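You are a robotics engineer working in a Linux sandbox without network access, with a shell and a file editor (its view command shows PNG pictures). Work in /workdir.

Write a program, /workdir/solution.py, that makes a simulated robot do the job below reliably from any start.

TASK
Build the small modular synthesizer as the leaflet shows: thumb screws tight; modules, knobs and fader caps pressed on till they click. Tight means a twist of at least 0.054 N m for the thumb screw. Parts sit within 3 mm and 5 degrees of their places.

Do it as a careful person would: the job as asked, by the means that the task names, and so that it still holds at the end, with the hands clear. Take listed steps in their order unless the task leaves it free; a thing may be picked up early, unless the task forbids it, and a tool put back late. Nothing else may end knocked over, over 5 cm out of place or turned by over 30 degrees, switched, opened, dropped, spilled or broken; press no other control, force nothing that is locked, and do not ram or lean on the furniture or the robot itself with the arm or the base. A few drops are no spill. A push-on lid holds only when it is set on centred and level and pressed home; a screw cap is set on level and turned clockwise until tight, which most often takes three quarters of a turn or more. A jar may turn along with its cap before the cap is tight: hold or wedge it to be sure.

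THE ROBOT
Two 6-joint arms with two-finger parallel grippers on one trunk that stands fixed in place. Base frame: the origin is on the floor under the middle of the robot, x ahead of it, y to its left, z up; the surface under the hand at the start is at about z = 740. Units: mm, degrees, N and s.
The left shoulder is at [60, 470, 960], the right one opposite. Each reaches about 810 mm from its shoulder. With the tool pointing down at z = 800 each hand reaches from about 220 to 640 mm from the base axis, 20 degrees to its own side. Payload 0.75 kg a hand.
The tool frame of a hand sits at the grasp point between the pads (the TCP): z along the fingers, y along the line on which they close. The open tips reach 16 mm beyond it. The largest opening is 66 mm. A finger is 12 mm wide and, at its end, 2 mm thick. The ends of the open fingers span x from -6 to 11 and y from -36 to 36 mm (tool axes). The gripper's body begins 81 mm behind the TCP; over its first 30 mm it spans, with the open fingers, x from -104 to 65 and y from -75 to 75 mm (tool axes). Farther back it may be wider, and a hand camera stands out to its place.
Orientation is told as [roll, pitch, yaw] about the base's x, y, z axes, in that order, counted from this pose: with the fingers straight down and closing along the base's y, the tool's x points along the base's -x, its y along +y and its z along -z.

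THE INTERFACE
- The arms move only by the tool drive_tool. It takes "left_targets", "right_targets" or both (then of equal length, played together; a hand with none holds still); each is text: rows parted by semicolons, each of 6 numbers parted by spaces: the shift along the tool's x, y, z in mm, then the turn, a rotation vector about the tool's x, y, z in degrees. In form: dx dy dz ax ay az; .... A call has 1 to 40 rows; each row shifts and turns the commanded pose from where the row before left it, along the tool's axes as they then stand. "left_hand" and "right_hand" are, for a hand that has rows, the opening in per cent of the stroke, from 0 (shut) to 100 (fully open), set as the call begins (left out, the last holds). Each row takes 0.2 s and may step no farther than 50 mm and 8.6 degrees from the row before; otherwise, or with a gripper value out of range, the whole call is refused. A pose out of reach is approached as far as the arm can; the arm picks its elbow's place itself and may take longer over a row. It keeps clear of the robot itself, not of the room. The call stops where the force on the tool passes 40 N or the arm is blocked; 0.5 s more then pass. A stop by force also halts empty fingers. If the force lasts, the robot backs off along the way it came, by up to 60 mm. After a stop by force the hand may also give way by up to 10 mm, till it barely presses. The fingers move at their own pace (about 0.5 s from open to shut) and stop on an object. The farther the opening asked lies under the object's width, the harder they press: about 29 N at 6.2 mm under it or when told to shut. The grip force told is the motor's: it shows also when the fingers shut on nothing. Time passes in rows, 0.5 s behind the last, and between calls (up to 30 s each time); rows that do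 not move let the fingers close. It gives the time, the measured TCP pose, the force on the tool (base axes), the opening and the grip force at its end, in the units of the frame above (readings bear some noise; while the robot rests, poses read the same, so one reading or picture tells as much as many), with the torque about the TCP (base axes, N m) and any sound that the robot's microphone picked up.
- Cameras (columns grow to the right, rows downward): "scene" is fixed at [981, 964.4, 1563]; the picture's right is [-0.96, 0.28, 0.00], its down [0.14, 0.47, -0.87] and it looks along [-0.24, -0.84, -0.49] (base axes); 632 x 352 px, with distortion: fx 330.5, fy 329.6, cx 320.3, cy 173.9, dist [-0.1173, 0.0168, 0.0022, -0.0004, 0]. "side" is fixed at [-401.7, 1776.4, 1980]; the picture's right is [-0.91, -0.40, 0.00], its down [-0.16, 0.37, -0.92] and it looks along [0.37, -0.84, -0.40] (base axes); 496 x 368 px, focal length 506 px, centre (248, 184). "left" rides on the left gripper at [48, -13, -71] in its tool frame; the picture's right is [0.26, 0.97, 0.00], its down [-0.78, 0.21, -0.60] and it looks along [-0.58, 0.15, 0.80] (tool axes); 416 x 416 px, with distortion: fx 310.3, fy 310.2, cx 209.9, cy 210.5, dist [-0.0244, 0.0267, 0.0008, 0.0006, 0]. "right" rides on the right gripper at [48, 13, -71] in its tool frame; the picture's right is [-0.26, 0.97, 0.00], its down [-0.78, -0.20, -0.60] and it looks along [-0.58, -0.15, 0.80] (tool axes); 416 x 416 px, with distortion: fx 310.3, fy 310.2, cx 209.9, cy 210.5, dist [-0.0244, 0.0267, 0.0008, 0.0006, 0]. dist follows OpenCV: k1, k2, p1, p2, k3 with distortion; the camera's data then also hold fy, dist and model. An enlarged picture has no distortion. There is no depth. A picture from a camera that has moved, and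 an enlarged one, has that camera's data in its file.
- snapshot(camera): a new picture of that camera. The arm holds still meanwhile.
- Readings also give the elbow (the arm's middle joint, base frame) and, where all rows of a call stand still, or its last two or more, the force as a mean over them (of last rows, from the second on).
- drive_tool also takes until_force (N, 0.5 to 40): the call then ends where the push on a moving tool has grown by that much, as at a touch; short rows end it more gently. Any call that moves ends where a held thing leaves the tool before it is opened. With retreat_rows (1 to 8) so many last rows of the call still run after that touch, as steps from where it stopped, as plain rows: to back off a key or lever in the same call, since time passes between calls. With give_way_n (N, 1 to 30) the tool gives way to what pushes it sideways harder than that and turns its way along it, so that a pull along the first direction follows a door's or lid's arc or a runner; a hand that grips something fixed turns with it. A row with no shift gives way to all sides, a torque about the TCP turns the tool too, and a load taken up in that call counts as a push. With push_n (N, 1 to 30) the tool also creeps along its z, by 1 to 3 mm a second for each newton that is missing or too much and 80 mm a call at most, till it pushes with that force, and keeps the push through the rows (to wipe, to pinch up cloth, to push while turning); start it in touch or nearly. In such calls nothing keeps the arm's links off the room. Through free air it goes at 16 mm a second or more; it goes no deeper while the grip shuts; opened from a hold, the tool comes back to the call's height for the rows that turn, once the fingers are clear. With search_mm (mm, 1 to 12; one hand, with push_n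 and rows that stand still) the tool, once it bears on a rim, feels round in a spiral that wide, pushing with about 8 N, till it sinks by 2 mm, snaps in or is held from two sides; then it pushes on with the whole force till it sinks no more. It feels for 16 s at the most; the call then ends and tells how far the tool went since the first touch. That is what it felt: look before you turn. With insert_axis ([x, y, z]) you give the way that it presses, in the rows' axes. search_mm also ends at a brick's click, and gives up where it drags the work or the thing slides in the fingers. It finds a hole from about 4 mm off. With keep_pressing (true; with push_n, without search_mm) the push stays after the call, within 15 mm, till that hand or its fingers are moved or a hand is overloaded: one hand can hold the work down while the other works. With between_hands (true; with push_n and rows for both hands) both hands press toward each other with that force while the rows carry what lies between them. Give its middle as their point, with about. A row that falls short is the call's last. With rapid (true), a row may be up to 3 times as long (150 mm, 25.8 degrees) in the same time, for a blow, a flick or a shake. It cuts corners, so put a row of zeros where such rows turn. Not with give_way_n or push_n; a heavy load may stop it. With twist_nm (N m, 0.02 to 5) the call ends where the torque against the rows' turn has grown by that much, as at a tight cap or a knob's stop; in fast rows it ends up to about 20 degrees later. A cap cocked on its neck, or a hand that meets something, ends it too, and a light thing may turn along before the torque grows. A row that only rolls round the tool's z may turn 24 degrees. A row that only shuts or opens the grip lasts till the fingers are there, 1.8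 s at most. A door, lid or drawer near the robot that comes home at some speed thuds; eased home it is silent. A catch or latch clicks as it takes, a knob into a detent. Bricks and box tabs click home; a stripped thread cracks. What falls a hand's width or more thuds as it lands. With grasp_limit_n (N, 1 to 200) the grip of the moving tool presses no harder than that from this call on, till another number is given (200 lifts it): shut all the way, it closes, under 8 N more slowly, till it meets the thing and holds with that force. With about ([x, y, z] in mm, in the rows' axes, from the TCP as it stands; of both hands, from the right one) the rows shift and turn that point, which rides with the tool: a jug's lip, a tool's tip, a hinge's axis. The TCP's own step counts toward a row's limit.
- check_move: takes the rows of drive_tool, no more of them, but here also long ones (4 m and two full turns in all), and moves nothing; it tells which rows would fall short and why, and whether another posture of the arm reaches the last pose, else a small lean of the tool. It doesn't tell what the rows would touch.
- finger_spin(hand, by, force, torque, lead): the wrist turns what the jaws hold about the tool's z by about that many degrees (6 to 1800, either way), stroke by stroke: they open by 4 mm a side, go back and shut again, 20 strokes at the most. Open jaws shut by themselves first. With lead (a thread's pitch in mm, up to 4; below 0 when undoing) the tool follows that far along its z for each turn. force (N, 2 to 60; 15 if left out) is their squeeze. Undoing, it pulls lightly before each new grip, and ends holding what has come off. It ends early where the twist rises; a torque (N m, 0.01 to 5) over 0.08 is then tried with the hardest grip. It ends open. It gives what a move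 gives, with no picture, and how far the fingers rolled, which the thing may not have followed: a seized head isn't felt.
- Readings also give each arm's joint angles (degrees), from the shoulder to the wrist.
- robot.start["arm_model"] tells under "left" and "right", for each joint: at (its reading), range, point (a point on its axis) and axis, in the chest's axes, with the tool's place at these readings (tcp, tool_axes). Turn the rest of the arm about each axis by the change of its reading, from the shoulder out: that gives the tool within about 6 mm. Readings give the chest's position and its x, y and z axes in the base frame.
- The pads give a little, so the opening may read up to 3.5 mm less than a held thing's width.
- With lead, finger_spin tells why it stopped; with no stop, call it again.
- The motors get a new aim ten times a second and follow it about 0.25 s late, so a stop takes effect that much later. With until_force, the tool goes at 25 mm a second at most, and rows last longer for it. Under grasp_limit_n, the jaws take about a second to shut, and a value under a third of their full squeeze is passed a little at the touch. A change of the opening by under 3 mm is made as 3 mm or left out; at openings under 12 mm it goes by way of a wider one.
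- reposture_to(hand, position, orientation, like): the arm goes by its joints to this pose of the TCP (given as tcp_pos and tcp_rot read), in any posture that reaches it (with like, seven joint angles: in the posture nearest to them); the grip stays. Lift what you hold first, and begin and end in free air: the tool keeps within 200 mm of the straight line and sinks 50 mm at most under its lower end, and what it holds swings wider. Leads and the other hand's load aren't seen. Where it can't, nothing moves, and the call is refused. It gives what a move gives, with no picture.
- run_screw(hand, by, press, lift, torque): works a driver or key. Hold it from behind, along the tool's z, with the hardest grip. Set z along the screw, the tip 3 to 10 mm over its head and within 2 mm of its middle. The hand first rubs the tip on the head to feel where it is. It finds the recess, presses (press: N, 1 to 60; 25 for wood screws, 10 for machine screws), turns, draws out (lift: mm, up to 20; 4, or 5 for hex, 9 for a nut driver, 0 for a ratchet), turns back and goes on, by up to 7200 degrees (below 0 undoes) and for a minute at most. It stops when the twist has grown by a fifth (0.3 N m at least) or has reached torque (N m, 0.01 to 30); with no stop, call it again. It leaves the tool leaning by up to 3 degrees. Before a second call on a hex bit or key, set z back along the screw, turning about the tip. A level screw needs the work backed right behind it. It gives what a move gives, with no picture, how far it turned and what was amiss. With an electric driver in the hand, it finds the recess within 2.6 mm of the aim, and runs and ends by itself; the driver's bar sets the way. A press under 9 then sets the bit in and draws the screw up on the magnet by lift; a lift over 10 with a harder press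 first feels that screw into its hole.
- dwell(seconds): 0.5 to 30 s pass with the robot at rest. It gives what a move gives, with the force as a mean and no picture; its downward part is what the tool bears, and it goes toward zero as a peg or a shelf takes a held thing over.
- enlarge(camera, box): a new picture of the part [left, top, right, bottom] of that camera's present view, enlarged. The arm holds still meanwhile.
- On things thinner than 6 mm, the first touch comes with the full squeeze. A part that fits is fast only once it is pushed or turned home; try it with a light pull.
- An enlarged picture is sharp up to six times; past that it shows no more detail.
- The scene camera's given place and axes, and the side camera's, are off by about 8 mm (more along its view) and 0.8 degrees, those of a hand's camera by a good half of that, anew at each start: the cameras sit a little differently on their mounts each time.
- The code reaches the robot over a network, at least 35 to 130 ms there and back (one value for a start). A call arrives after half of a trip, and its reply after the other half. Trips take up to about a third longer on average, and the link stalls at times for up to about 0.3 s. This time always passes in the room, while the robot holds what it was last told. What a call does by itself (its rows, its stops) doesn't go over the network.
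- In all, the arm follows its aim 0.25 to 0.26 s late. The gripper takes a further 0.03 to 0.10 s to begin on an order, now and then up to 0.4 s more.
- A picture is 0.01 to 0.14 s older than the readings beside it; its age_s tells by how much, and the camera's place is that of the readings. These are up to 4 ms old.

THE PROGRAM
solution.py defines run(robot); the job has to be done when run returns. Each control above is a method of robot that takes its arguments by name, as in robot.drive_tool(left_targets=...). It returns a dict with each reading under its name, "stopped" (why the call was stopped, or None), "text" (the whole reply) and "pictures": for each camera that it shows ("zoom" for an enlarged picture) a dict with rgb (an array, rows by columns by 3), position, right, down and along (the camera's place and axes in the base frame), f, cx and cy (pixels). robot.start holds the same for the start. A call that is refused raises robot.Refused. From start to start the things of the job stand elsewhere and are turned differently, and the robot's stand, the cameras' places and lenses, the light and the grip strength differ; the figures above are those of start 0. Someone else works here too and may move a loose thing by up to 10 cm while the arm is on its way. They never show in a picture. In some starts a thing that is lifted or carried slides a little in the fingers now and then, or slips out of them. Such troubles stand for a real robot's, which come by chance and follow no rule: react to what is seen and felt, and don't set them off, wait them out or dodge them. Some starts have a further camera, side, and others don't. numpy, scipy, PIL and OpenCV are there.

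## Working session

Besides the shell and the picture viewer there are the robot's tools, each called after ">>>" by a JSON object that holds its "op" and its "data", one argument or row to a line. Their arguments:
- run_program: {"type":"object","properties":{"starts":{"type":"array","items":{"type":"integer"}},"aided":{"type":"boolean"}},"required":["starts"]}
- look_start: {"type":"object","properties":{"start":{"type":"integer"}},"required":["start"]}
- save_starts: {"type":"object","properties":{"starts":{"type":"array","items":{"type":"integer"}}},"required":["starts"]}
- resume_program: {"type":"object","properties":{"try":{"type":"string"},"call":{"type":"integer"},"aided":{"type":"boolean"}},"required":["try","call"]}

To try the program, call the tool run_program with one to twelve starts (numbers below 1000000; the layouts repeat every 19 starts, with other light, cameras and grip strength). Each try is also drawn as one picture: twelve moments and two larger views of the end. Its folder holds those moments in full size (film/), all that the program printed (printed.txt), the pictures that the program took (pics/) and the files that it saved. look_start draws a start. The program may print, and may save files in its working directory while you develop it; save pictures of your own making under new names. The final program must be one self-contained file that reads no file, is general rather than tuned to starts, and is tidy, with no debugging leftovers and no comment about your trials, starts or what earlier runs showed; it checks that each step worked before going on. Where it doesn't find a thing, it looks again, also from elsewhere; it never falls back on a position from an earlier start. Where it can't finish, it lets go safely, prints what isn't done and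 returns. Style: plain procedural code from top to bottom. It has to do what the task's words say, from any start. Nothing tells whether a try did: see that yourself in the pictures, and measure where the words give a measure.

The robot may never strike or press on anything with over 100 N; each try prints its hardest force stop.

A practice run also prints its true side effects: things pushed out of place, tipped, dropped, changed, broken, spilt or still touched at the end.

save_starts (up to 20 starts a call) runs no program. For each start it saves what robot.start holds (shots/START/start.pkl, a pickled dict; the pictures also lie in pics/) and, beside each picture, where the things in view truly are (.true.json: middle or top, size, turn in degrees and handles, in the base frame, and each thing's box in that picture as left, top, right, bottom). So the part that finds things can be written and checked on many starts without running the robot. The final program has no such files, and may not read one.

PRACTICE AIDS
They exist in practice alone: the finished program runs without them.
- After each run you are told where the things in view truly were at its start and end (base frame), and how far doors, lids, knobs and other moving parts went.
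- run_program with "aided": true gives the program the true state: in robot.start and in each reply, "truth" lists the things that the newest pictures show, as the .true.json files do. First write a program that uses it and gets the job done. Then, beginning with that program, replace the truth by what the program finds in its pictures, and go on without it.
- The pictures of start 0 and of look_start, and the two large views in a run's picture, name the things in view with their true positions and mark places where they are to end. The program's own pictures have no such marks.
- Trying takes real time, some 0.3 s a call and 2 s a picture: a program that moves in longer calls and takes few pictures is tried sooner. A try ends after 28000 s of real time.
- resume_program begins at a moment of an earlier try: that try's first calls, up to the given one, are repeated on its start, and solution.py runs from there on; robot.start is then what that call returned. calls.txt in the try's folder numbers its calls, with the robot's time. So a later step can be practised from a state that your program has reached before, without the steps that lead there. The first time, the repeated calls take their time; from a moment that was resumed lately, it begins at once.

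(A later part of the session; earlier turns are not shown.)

```bash
cd /workdir; ls; wc -l src/*.py dev/*.py
```

```text
build.py
dev
lsthings.py
m.py
pics
runs
shots
solution.py
src
start0
v
    13 src/00_head.py
   198 src/10_geometry.py
    78 src/20_parts.py
   124 src/30_frames.py
   222 src/40_vision.py
   144 src/50_motion.py
   124 src/55_paths.py
   121 src/60_find.py
   175 src/65_survey.py
   115 src/70_plan.py
   105 dev/ba.py
    27 dev/base0.py
    33 dev/cal.py
    16 dev/cmp.py
    90 dev/devlib.py
     7 dev/e1.py
     8 dev/e2.py
    14 dev/e3.py
    17 dev/e4.py
    28 dev/e5.py
    93 dev/elib.py
    17 dev/f1.py
    36 dev/f2.py
    17 dev/f3.py
     7 dev/f4.py
     9 dev/ff.py
    10 dev/layouts.py
     4 dev/off.py
    13 dev/plot.py
    18 dev/replay.py
     5 dev/show.py
    14 dev/t1.py
    11 dev/t2.py
    19 dev/t3.py
    10 dev/t4.py
    74 dev/v0.py
    81 dev/x0.py
  2097 total
```

```bash
cd /workdir; cat dev/elib.py; cat dev/e4.py
```

```text
def see(arm, thing, tag, size=None):
    view = picture(arm) if size is None else picture(arm, placed(thing)[:3, 3], size)
    observe(view); log_view(view, tag); log('   ', where(thing), 'in tool', (inv(placed(arm.tool)) @ placed(thing))[:3, 3] - TIP, (inv(placed(arm.tool)) @ placed(thing))[:3, 2])
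def grip(arm, opening):
    return drive(arm, [arm.aim] * 2, opening)
def zoom(thing): return 90 if extent(thing) < 30 else None
def pick(thing, c):
    arm = c.arm; out = way_out(c.tool); rel = inv(placed(thing)) @ c.tool; before = placed(thing)
    travel(arm, shifted(c.tool, 45 * out), c.opening); see(arm, thing, 'pre', zoom(thing))
    T = placed(thing) @ rel if thing.family in ('cheek', 'module', 'cap') else shifted(c.tool, (placed(thing) - before)[:3, 3])
    for d in (32, 22, 14, 7, 0):
        nudge(arm, shifted(T, d * out)); log('      miss', miss_of(arm, shifted(T, d * out)))
    creep(arm, T, 1.2, tries=3)
    grip(arm, 0); log('GRIP', arm.width, c.width)
    put(thing, placed(thing), (1, .3, .7, 2, 3, 2), arm.tool); arm.holds = thing
    thing.pose = shifted(thing.pose, -Y * apply(thing.pose @ c.grasp, TIP)[1])
    see(arm, thing, 'held', zoom(thing))
    glide(arm, shifted(placed(arm.tool), 40 * Z)); loosen(thing, (.7, .3, .7, 2, 3, 2)); see(arm, thing, 'lifted', zoom(thing))
def peck(thing, parent, rel, mouth, off=(0, 0, 0)):
    arm = [a for a in world.arms if a.holds is thing][0]
    T = lambda h: placed(parent) @ pose(at=off + h * Z) @ rel @ inv(thing.pose)
    REL = lambda: step_between(rel, inv(placed(parent)) @ placed(thing))
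    point = thing.pose[:3, 3]
    creep(arm, T(mouth + 3), 0.6, point); h = REL()[2]; at = None
    while not bears(arm) and h > -8:
        h = min(h, REL()[2] + 1) - 2; nudge(arm, T(h), point); log('  REL', REL())
        if at is None and (REL()[2] < mouth + .3 or bears(arm)): at = REL()[:2]
    log('PECK', thing.name, off, 'at mouth', at, 'end', REL(), arm.force.round())
    return REL()[2]
def above(thing, parent, rel, mouth):
    arm = [a for a in world.arms if a.holds is thing][0]
    T = lambda h: placed(parent) @ pose(at=h * Z) @ rel @ inv(thing.pose)
    travel(arm, T(mouth + 30)); loosen(thing, (.3, .1, .3, 1, 1, 1)); see(arm, thing, 'above'); nudge(arm, T(mouth + 12)); see(arm, thing, 'near', zoom(thing))
def give(arm, force, point=TIP):
    return jacobian(arm.links.angles + arm.links.offsets, point)[:3].T @ force / (1000 * DEG * STIFFNESS)
def push(arm, most=31, point=TIP):
    for _ in range(14):
        aim = arm.aim + give(arm, -3.5 * Z, point); r = drive(arm, [aim, aim, aim])
        if 'click' in r['text'] or arm.force[2] > most or r['stopped']: break
def ease(arm):
    if bears(arm): drive(arm, np.linspace(arm.aim, arm.links.angles, 3)[1:])
    relax(arm)
def press(arm, thing, at):
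    p = apply(placed(thing), at); T = pose(about(2, heading(placed(world.case)[:3, 0]) + np.array([0, 180, 90, -90])) @ POINTING_DOWN, p) @ pose(at=-TIP)
    T = T[np.argmin(strain(angles_for(arm, T)))]
    travel(arm, shifted(T, 35 * Z), 0)
    for h in (20, 10, 4, *np.arange(1, -9, -2)):
        nudge(arm, shifted(T, h * Z))
        if bears(arm): break
    log('TOUCH', miss_of(arm, T)); push(arm); log('PRESSED', miss_of(arm, T), arm.force); ease(arm); glide(arm, shifted(T, 40 * Z))
def leave(thing, c):
    arm = c.arm
    ease(arm); grip(arm, c.opening); put(thing, placed(thing), (1, 1, 1, 3, 3, 3)); arm.holds = None
    glide(arm, shifted(placed(arm.tool), 45 * Z)); see(arm, thing, 'left', zoom(thing))
    log('TRUTH', [(t['name'], t['centre'], t['yaw'], t['tilt']) for t in DEV.truth if NAMES.get(t['name']) == thing.name])
def named(name): return [t for t in world.things if t.name == name]
def lay_down(thing, c):
    arm = c.arm; T = lambda h: shifted(c.target @ inv(thing.pose), h * Z)
    travel(arm, T(25)); nudge(arm, T(10))
    for h in np.arange(4, -12, -2.5):
        nudge(arm, T(h))
        if bears(arm): break
    log('LAID', step_between(c.target, placed(thing))); leave(thing, c)
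def fetch(thing, goal):
    for _ in range(4):
        c = plan(thing, goal)
        if norm(placed(other_arm(c.arm).tool)[:3, 3] - (330, -420 * c.arm.out, 970)) > 30: park(other_arm(c.arm))
        pick(thing, c)
        if c.final: return c
        lay_down(thing, c)
def drag_case(goal):
    case = world.case; start = placed(case); grasps = grasps_of('cheek'); holds = []
    for k, arm in enumerate(world.arms):
        cheek = min(named('cheek'), key=lambda t: norm(placed(t)[:3, 3] - arm.shoulder[:3, 3]))
        ends = [station(cheek, T @ inv(start) @ placed(cheek), grasps) for T in (start, goal)]
        cost = ends[0].costs[k] + ends[1].costs[k] + 99 * (apply(grasps.poses, TIP)[:, 2] < 14)
        T = shifted(ends[0].tools[np.unravel_index(cost.argmin(), cost.shape)], 2 * Z); log('DRAG', cost.min())
        travel(arm, shifted(T, 40 * Z), 29)
        for d in (22, 10, 0): nudge(arm, shifted(T, d * Z))
        creep(arm, T, 1.2, tries=3); grip(arm, 0); holds.append(inv(start) @ placed(arm.tool))
    step = step_between(start, goal)
    for share in [*np.linspace(0, 1, int(norm(step) / 30) + 2)[1:], 1, 1]:
        C = nudged(start, share * step)
        ways = [np.linspace(arm.aim, angles_for(arm, C @ hold) + 0.7 * (arm.aim - arm.links.angles), 6)[1:] for arm, hold in zip(world.arms, holds)]
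        drive(world.left, ways[0], right_targets='; '.join(rows_of(world.right, ways[1]))); world.right.aim = ways[1][-1]
        log('   drag', [miss_of(arm, C @ hold) for arm, hold in zip(world.arms, holds)], world.right.force)
    ends = [placed(arm.tool) @ inv(hold) for arm, hold in zip(world.arms, holds)]
    put(case, goal, leeway(case, 10))
    for arm in world.arms:
        drive(arm, [arm.links.angles]); grip(arm, 29); glide(arm, shifted(placed(arm.tool), 45 * Z))
    park(world.right); look(world.left, goal[:3, 3], 300); log('CASE', step_between(goal, placed(case)))
def run(robot):
    resume('019_start19', 'modules', robot)
    case = world.case; white = named('white module')[0]; green = named('green module')[0]
    press(world.right, white, (0, 25, 0)); press(world.right, green, (0, 4, 0)); checkpoint('pressed')
    for thing, parent, at, mouth in (([t for t in named('screw') if placed(t)[2, 2] > .9][0], white, (0, -57, 8.5), 10), (named('white knob')[0], white, (0, 4, 11), 12), ([t for t in named('cap') if placed(t)[2, 2] > .9][0], green, (0, 22, 11), 12)):
        c = fetch(thing, placed(parent) @ pose(at=at)); arm = c.arm; rel = inv(placed(parent)) @ c.target
        above(thing, parent, rel, mouth); checkpoint('held_' + thing.family)
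        for _ in range(5):
            if peck(thing, parent, rel, mouth) < mouth - 3: break
            creep(arm, shifted(placed(arm.tool), 10 * Z), 3); loosen(thing, (.5, .1, .5, 2, 5, 2)); see(arm, thing, 'again', 90)
        if thing.family != 'screw': push(arm, 22, thing.pose[:3, 3])
        loosen(thing, (.5, .1, 2, 2, 5, 2)); see(arm, thing, 'pushed', 90); checkpoint('seated_' + thing.family)
        if thing.family == 'screw':
            r = world.robot.finger_spin(hand='right', by=1080, force=15, torque=0.07, lead=1.0); take_readings(r); log_reply(arm, r, arm.aim, 0); arm.aim = arm.links.angles
        leave(thing, c)
        if thing.family != 'screw': press(arm, thing, 8 * Z)
    look(arm, placed(white)[:3, 3], 170, slanted(-90, 50), 170); log('TRUTH', [t for t in DEV.truth if abs(t['centre'][2] - 790) < 15])
```

```bash
cd /workdir; cat src/00_head.py src/10_geometry.py src/20_parts.py src/30_frames.py
```

```text
"""Builds the small modular synthesizer: cheeks, modules, thumb screws, knobs and fader caps.

Every thing is modelled by a few solids. Their edges are fitted to the pictures of the hand cameras,
which tells where the things are and how far the arms' readings are off. Grasps are planned on that model.
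"""
import itertools
from types import SimpleNamespace as Record

import cv2
import numpy as np
from scipy.spatial.distance import cdist
from scipy.spatial.transform import Rotation

# ---------------------------------------------------------------- poses

DEG = np.pi / 180
X, Y, Z = np.eye(3)
inv = np.linalg.inv
norm = np.linalg.norm


def unit(v):
    return v / np.maximum(norm(v, axis=-1, keepdims=True), 1e-9)


def turn(vector):
    """The rotation matrix of a rotation vector in degrees."""
    return cv2.Rodrigues(np.asarray(vector, float) * DEG)[0]


def turn_of(R):
    """The rotation vector, in degrees, of a rotation or a pose (or of a stack of them)."""
    return Rotation.from_matrix(R[..., :3, :3]).as_rotvec(degrees=True)


def angle_between(a, b):
    return np.arccos(np.clip(np.sum(unit(a) * unit(b), -1), -1, 1)) / DEG


def pose(R=np.eye(3), at=(0, 0, 0)):
    T = np.zeros(np.broadcast_shapes(np.shape(R)[:-2], np.shape(at)[:-1]) + (4, 4))
    T[..., :3, :3], T[..., :3, 3], T[..., 3, 3] = R, at, 1
    return T


def shifted(T, by):
    return pose(at=by) @ T


def nudged(T, step):
    """T shifted by step[:3] and turned about its own origin by step[3:]."""
    return pose(turn(step[3:]) @ T[:3, :3], T[:3, 3] + step[:3])


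def step_between(A, B):
    """The step that nudges pose A to pose B."""
    return np.r_[B[:3, 3] - A[:3, 3], turn_of(B[:3, :3] @ A[:3, :3].T)]


def apply(T, points):
    """Points (or one point) carried by a pose, or by each pose of a stack."""
    points = np.asarray(points, float)
    if points.ndim == 1:
        return T[..., :3, :3] @ points + T[..., :3, 3]
    return points @ np.swapaxes(T[..., :3, :3], -1, -2) + T[..., None, :3, 3]


def about(axis, degrees):
    """Rotations about coordinate axis 0, 1 or 2, for one angle or an array of angles."""
    a = np.asarray(degrees, float) * DEG
    i, j = (axis + 1) % 3, (axis + 2) % 3
    R = np.zeros(a.shape + (3, 3))
    R[..., axis, axis] = 1
    R[..., i, i] = R[..., j, j] = np.cos(a)
    R[..., j, i], R[..., i, j] = np.sin(a), -np.sin(a)
    return R


def heading(v):
    return np.arctan2(v[..., 1], v[..., 0]) / DEG


# ---------------------------------------------------------------- solids

PAINT = {
    'table': (160, 136, 100), 'board': (86, 93, 100), 'walnut': (89, 69, 59), 'beech': (150, 130, 98),
    'black': (45, 47, 49), 'hole': (25, 25, 25), 'rail': (178, 184, 187), 'steel': (150, 150, 146),
    'pcb': (52, 80, 63), 'holder': (92, 98, 104), 'finger': (44, 43, 42), 'mirror': (62, 63, 56),
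    'red': (148, 67, 62), 'blue': (72, 96, 138), 'yellow': (184, 162, 70), 'green': (64, 108, 74),
    'white': (182, 183, 174), 'paper': (150, 150, 145),
}
SHADES = {  # how much darker or lighter than that a paint may look, as a logarithm
    'black': (-1.2, 0.3), 'hole': (-1.2, 0.5), 'finger': (-0.8, 1.0), 'mirror': (-0.8, 0.6), 'steel': (-1, 0.4),
    'white': (-0.35, 0.2), 'walnut': (-0.9, 0.15), 'holder': (-0.9, 0.2), 'pcb': (-1, 0.2),
}
PAINTS = list(PAINT)
PAINT_RGB = np.array(list(PAINT.values()), float)
BLOCK_FACES = [(0, 1, 3, 2), (4, 6, 7, 5), (0, 4, 5, 1), (2, 3, 7, 6), (0, 2, 6, 4), (1, 5, 7, 3)]
BLOCK_EDGES = [(a, a | bit) for a in range(8) for bit in (1, 2, 4) if not a & bit]


def box(paint, xs, ys, zs, blur=0.15):
    """A block. blur tells, in mm, how well a picture's edges follow its own; None: not at all."""
    corners = np.array(list(itertools.product(sorted(xs), sorted(ys), sorted(zs))), float)
    return {'paint': paint, 'corners': corners, 'radius': 0, 'blur': blur}


def rod(paint, x, y, radius, zs, blur=0.15):
    return {**box(paint, span(x, 2 * radius), span(y, 2 * radius), zs, blur), 'radius': radius}


def wedge(paint, low, high, blur=0.15):
    """A block that tapers between two sections, each (xs, ys, z)."""
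    corners = [(sorted(xs)[i], sorted(ys)[j], z) for i in (0, 1) for j in (0, 1) for xs, ys, z in (low, high)]
    return {'paint': paint, 'corners': np.array(corners, float), 'radius': 0, 'blur': blur}


def span(middle, size):
    return middle - size / 2, middle + size / 2


def edge_marks(solid):
    """Rows of point, direction and radius along a solid's edges; a radius marks a rod's outline."""
    corners, radius, marks = solid['corners'], solid['radius'], []

    def along(a, b, offset=0):
        count = int(np.clip(1.6 * norm(b - a) ** 0.55, 0, 40)) if norm(b - a) > 2.5 else 0
        marks.extend([*(a + (b - a) * (i + 1) / (count + 1)), *unit(b - a), offset] for i in range(count))

    if radius:
        low, high = corners[::2].mean(0), corners[1::2].mean(0)
        for end in (low, high) if high[2] - low[2] > 0.5 else (high,):
            for R in about(2, np.linspace(0, 360, 2 * int(4 + radius), endpoint=False)):
                marks.append([*(end + radius * R[:, 0]), *R[:, 1], 0])
        along(low, high, radius)
        along(low, high, -radius)
    else:
        flat = corners[1, 2] - corners[0, 2] < 0.5
        for a, b in BLOCK_EDGES:
            if a % 2 or not flat:
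                along(corners[a], corners[b])
    return marks


def shape(solids):
    """Solids gathered in arrays: their faces as planes and their edges as marks."""
    corners = np.array([s['corners'] for s in solids])
    quads = corners[:, BLOCK_FACES]
    normals = unit(np.cross(quads[:, :, 2] - quads[:, :, 0], quads[:, :, 3] - quads[:, :, 1]))
    centre = corners.mean(1)
    marks = [m + [i, s['blur']] for i, s in enumerate(solids) if s['blur'] for m in edge_marks(s)]
    return {'corners': corners, 'normals': normals, 'offsets': np.sum(normals * quads.mean(2), -1),
            'centre': centre, 'extent': norm(corners - centre[:, None], axis=-1).max(1),
            'radius': np.array([s['radius'] for s in solids], float),
            'paint': np.array([PAINTS.index(s['paint']) for s in solids]),
            'marks': np.array(marks, float).reshape(-1, 9)}


def scenery(placed):
    """The solids of (shape, pose) pairs, all in one frame."""
    pieces = []
    for owner, (form, T) in enumerate(placed):
        normals, count = form['normals'] @ T[:3, :3].T, len(form['paint'])
        pieces.append({'normals': normals, 'offsets': form['offsets'] + normals @ T[:3, 3],
                       'centre': apply(T, form['centre']), 'axis': np.tile(T[:3, 2], (count, 1)),
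                       'owner': np.full(count, owner), 'index': np.arange(count),
                       'extent': form['extent'], 'radius': form['radius'], 'paint': form['paint']})
    return {key: np.concatenate([piece[key] for piece in pieces]) for key in pieces[0]}


def cast(scene, eye, rays):
    """For unit rays from eye: the distance to the first solid, that solid (or -1) and its normal."""
    towards = scene['centre'] - eye
    ahead = rays @ towards.T
    ray, solid = np.nonzero(np.sum(towards ** 2, 1) - np.maximum(ahead, 0) ** 2 < scene['extent'] ** 2)
    normals = scene['normals'][solid]
    slope = np.einsum('nij,nj->ni', normals, rays[ray]) + 1e-12
    reach = (scene['offsets'] - scene['normals'] @ eye)[solid] / slope
    entries = np.where(slope < 0, reach, -1e9)
    face, rows = entries.argmax(1), np.arange(len(ray))
    enter, leave, normal = entries[rows, face], np.where(slope > 0, reach, 1e9).min(1), normals[rows, face]
    k = np.flatnonzero((scene['radius'][solid] > 0) & (enter < leave))
    axis, start, way = scene['axis'][solid[k]], -towards[solid[k]], rays[ray[k]]
    start, way = (v - axis * np.sum(v * axis, 1, keepdims=True) for v in (start, way))
    a, b = np.sum(way ** 2, 1) + 1e-12, np.sum(way * start, 1)
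    inside = b * b - a * (np.sum(start ** 2, 1) - scene['radius'][solid[k]] ** 2)
    root = np.sqrt(np.maximum(inside, 0))
    near = (-b - root) / a
    normal[k] = np.where((near > enter[k])[:, None], unit(start + way * near[:, None]), normal[k])
    enter[k] = np.maximum(enter[k], near)
    leave[k] = np.where(inside > 0, np.minimum(leave[k], (root - b) / a), -1e9)
    hits = np.flatnonzero((enter < leave) & (enter > 0))
    hits = hits[np.argsort(-enter[hits])]
    depth, first, facing = np.full(len(rays), 1e5), np.full(len(rays), -1), np.tile(Z, (len(rays), 1))
    depth[ray[hits]], first[ray[hits]], facing[ray[hits]] = enter[hits], solid[hits], normal[hits]
    return depth, first, facing


def clearance(scene, points, limit=30.0):
    """About how far each point is from the nearest solid, up to limit."""
    flat = points.reshape(-1, 3)
    point, solid = np.nonzero(cdist(flat, scene['centre']) < scene['extent'] + limit)
    beyond = np.einsum('nij,nj->ni', scene['normals'][solid], flat[point]) - scene['offsets'][solid]
    k = np.flatnonzero(scene['radius'][solid] > 0)
    radial = norm(np.cross(flat[point[k]] - scene['centre'][solid[k]], scene['axis'][solid[k]]), axis=1)
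    beyond[k, 0], beyond[k, 1:4] = radial - scene['radius'][solid[k]], -1e3
    gaps = np.full(len(flat), limit)
    np.minimum.at(gaps, point, norm(np.maximum(beyond, 0), axis=1) + np.minimum(beyond.max(1), 0))
    return gaps.reshape(points.shape[:-1])


# ---------------------------------------------------------------- the things

TABLE_TOP, TABLE_EDGE = 740.0, 200.0
RAIL_TOP, PANEL, SHAFT_TOP, SCREW_Y = 44.0, 2.4, 15.0, -57.0
MODULES = {  # width, place along the case, places of the shafts; in the leaflet's order
    'red': (60, -98, (20, -14)), 'blue': (46, -44, (20, -14)), 'yellow': (50, 5, (20,)),
    'green': (46, 54, (22, -14)), 'white': (50, 103, (4,)),
}
RACK_HOLES = [(-5, y, 21) for y in (-72, -36, 0, 36, 72)]
SIGNS = (-1, 1)


def spot(paint, x, y, radius, z, blur=0.15):
    return rod(paint, x, y, radius, (z, z + 0.02), blur)


def case_solids():
    solids = [box('black', (-149, 149), (-70, 70), (0, 8), 0.5), box('pcb', (-125, 125), (-7, 43), (8, 22), 0.4)]
    for s in SIGNS:
        solids += [box('rail', (-132.3, 132.3), (50 * s, 70 * s), (RAIL_TOP - 0.02, RAIL_TOP)),
                   box('mirror', (-132.3, 132.3), (50 * s, 70 * s), (32, RAIL_TOP - 0.02), None),
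                   box('black', (-132.3, 132.3), (50 * s, 70 * s), (8, 32), None),
                   box('black', (128 * s, 132.3 * s), (-50, 50), (8, RAIL_TOP - 0.1), None)]
        solids += [rod('beech', 141 * s, 45 * t, 2.9, (8, 24.6), 0.4) for t in SIGNS]
    for _, x, _ in MODULES.values():
        solids += [spot('hole', x, SCREW_Y, 1.8, RAIL_TOP), box('white', span(x, 31.2), span(20.1, 17.2), (22, 30.2), 0.25),
                   box('mirror', span(x, 24), span(20.1, 10), (30.2, 30.22), 0.25)]
    return solids


def board_solids():
    solids = [box('board', (-144.7, 144.7), (-99.7, 99.7), (0, 9), 0.4), box('walnut', (-17, 7), (-95, 95), (9, 21))]
    solids += [spot('hole', x, y, 2, z) for x, y, z in RACK_HOLES]
    return solids + [box('beech', (x + 9 * s, x + 15 * s), (35 * t, 55 * t), (9, 18.8), 0.4)
                     for x in (58, 118) for s in SIGNS for t in SIGNS]


def holder_solids():
    return [box('holder', (-164.5, 164.5), (-69.6, 69.6), (0, 7.5), 0.7)] + [
        box('holder', (-164.5, 164.5), (52 * s, 66 * s), (7.5, 33.6), 0.5) for s in SIGNS]


def module_solids(colour):
    width, _, shafts = MODULES[colour]
    solids = [box(colour, span(0, width + 0.3), (-64, 64), (-PANEL, 0)), spot('hole', 0, SCREW_Y, 2.4, 0, 0.4),
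              box('black', (-13.4, 13.4), (47.8, 58.2), (0, 17.4), 0.5),
              box('black', span(0, width - 8), (-46, 46), (-14, -PANEL), None),
              box('black', (-11.5, 11.5), (15.5, 24.5), (-24, -14), None)]
    for s in SIGNS:
        solids += [spot('rail', 13 * s, -38, 4, 2.3, 0.25), spot('hole', 13 * s, -38, 1.45, 2.32, 0.25)]
    return solids + [rod('steel', 0, y, 2.4, (2, SHAFT_TOP), 0.8) for y in shafts]


def knob_solids(colour):
    return [rod('black', 0, 0, 8.7, (-8, 7.4), 0.4), rod(colour, 0, 0, 7.9, (7.6, 8.05)), spot('hole', 0, 0, 3, -8.02, None)]


def finger_solids(s):
    return [wedge('finger', ((-20.5, 18.6), (5.25 * s, 25.2 * s), -36), ((-1.8, 8.2), (0.1 * s, 2.2 * s), 16.3), 0.1),
            wedge('finger', ((-30, 27), (8 * s, 42 * s), -81), ((-20.5, 18.6), (5.25 * s, 25.2 * s), -36), None),
            box('finger', (0, 27), (7 * s, 40 * s), (-81, -43), None)]


SHAPES = {
    'table': shape([box('table', (-1000, 2000), (-1500, 1500), (-40, 0), None)]),
    'case': shape(case_solids()), 'board': shape(board_solids()), 'holder': shape(holder_solids()),
    'leaflet': shape([wedge('paper', ((-210, 210), (-96, 96), 0), ((-210, 210), (37, 41), 265), None)]),
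    'cheek': shape([box('walnut', (-7.85, 7.85), (-69.6, 69.6), (-22.9, 22.8), 0.35)]
                   + [spot('hole', 0, 45 * s, 3.3, -22.92, 0.4) for s in SIGNS]),
    'screw': shape([rod('steel', 0, 0, 6.8, (-5.5, 5), 0.35), rod('steel', 0, 0, 4, (-8.5, -5.5), 0.35),
                    rod('steel', 0, 0, 1.6, (-18, -8.5), 0.35), spot('rail', 0, 0, 6.2, 5.48, 0.4)]),
    'cap': shape([box('green', (-6, 6), (-9, 9), (-8, 5.8), 0.35), box('green', (-5.5, 5.5), (-8.5, 8.5), (5.8, 7.8), 0.5),
                  box('white', (-0.9, 0.9), (-8.4, 8.4), (7.8, 8), 0.2), box('hole', (-3, 3), (-3, 3), (-8.02, -8), 0.3)]),
    **{colour + ' module': shape(module_solids(colour)) for colour in MODULES},
    **{colour + ' knob': shape(knob_solids(colour)) for colour in MODULES if colour != 'green'},
    **{f'finger {s}': shape(finger_solids(s)) for s in SIGNS},
}

# ---------------------------------------------------------------- what is known, and how well
# Each thing and each link of an arm is a frame: a pose in its parent's axes with six unknowns.
# world.doubt is the covariance of all these unknowns.

world = Record(robot=None, frames=[], things=[], arms=[], doubt=None)


def new_frame(name, parent, T, doubt, **more):
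    count = 6 * len(world.frames)
    frame = Record(name=name, slot=slice(count, count + 6), parent=parent, pose=T, offsets=None, **more)
    world.frames.append(frame)
    world.doubt = np.pad(world.doubt, (0, 6))
    loosen(frame, doubt)
    return frame


def new_thing(kind):
    thing = new_frame(kind, None, pose(), 0, family=kind.split()[-1], shape=SHAPES[kind], known=False, support=None)
    world.things.append(thing)
    return thing


def loosen(frame, doubt):
    world.doubt[frame.slot, frame.slot] += np.diag(np.ones(6) * np.square(doubt))


def placed(frame):
    """The frame's pose in the base frame."""
    return pose() if frame is None else placed(frame.parent) @ frame.pose


def put(thing, T, doubt, parent=None):
    """Takes the thing to be at T (base frame) and to move with parent from now on."""
    thing.parent, thing.pose, thing.known = parent, inv(placed(parent)) @ T, True
    world.doubt[thing.slot] = world.doubt[:, thing.slot] = 0
    loosen(thing, doubt)


def rides_on(frame, carrier):
    return frame is not None and (frame is carrier or rides_on(frame.parent, carrier))


def known_things(but=()):
    return [thing for thing in world.things if thing.known and not any(rides_on(thing, other) for other in but)]


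def twists(frame):
    """How the frame moves with each unknown: the shift at the base's origin and the turn in radians."""
    out = np.zeros((6, len(world.doubt)))
    while frame is not None:
        above = placed(frame.parent)
        R = above[:3, :3]
        if frame.offsets is None:
            out[:, frame.slot] = np.block([[R, np.cross(apply(above, frame.pose[:3, 3]), R.T).T * DEG], [0 * R, R * DEG]])
        else:
            _, points, axes = linkage(frame.angles + frame.offsets)
            out[:, frame.slot] = np.c_[np.cross(apply(above, points), axes @ R.T), axes @ R.T].T * DEG
        frame = frame.parent
    return out


def belief():
    return [(frame.parent, frame.pose, frame.offsets) for frame in world.frames], world.doubt.copy()


def restore(saved, step=None):
    """Goes back to a saved belief, and from there by a step in all unknowns."""
    world.doubt = saved[1].copy()
    for frame, state in zip(world.frames, saved[0]):
        frame.parent, frame.pose, frame.offsets = state
        if step is not None and frame.offsets is None:
            frame.pose = nudged(frame.pose, step[frame.slot])
        elif step is not None:
            frame.offsets = frame.offsets + step[frame.slot]
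            frame.pose = linkage(frame.angles + frame.offsets)[0]


# ---------------------------------------------------------------- the arms' linkage

UPPER_ARM, FOREARM, HAND = np.array([59.55, 0, 300]), 300.0, 199.7
FLANGE = np.array([[0, 0, 1.0], [0, 1, 0], [-1, 0, 0]])
POINTING_DOWN = np.diag([-1.0, 1, -1])


def linkage(q):
    """The tool's pose seen from the shoulder, and a point and the direction of each joint's axis."""
    q = np.moveaxis(np.asarray(q, float), -1, 0)
    waist = about(2, q[0])
    elbow = waist @ about(1, q[1]) @ UPPER_ARM
    forearm = waist @ about(1, q[1] + q[2] - 90) @ about(0, q[3])
    wrist = elbow + FOREARM * forearm[..., 0]
    hand = forearm @ about(1, q[4]) @ about(0, q[5])
    return (pose(hand @ FLANGE, wrist + HAND * hand[..., 0]),
            np.array([0 * elbow, 0 * elbow, elbow, wrist, wrist, wrist]),
            np.array([waist[..., 2], waist[..., 1], waist[..., 1], forearm[..., 0], forearm[..., 1], hand[..., 0]]))


def jacobian(q, point=(0, 0, 0)):
    """The shift of a point of the tool and the tool's turn for one degree of each joint."""
    T, points, axes = linkage(q)
    return np.c_[np.cross(axes, apply(T, point) - points) * DEG, axes].T


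def joint_angles(T):
    """The inverse of linkage; the elbow's angle is nan where T is out of reach."""
    wrist = T[..., :3, 3] - HAND * T[..., :3, 2]
    far, upper, crank = norm(wrist, axis=-1), norm(UPPER_ARM), heading(UPPER_ARM[::-2])
    at_shoulder, at_elbow = (np.arccos(np.clip(c, -1, 1)) / DEG for c in (
        (upper ** 2 + far ** 2 - FOREARM ** 2) / (2 * upper * far), (far ** 2 - upper ** 2 - FOREARM ** 2) / (2 * upper * FOREARM)))
    q = [heading(wrist), angle_between(wrist, Z) - at_shoulder - crank, at_elbow + crank]
    M = np.swapaxes(about(2, q[0]) @ about(1, q[1] + q[2] - 90), -1, -2) @ T[..., :3, :3] @ FLANGE.T
    return np.stack([q[0], q[1], np.where(at_elbow > 0, q[2], np.nan), np.arctan2(M[..., 1, 0], -M[..., 2, 0]) / DEG,
                     np.arccos(np.clip(M[..., 0, 0], -1, 1)) / DEG, np.arctan2(M[..., 0, 1], M[..., 0, 2]) / DEG], -1)


def angles_for(arm, T):
    """What the joints read when the tool truly is at T."""
    return joint_angles(inv(arm.base.pose) @ T) - arm.links.offsets


def tool_at(arm, q):
    return arm.base.pose @ linkage(q + arm.links.offsets)[0]
```

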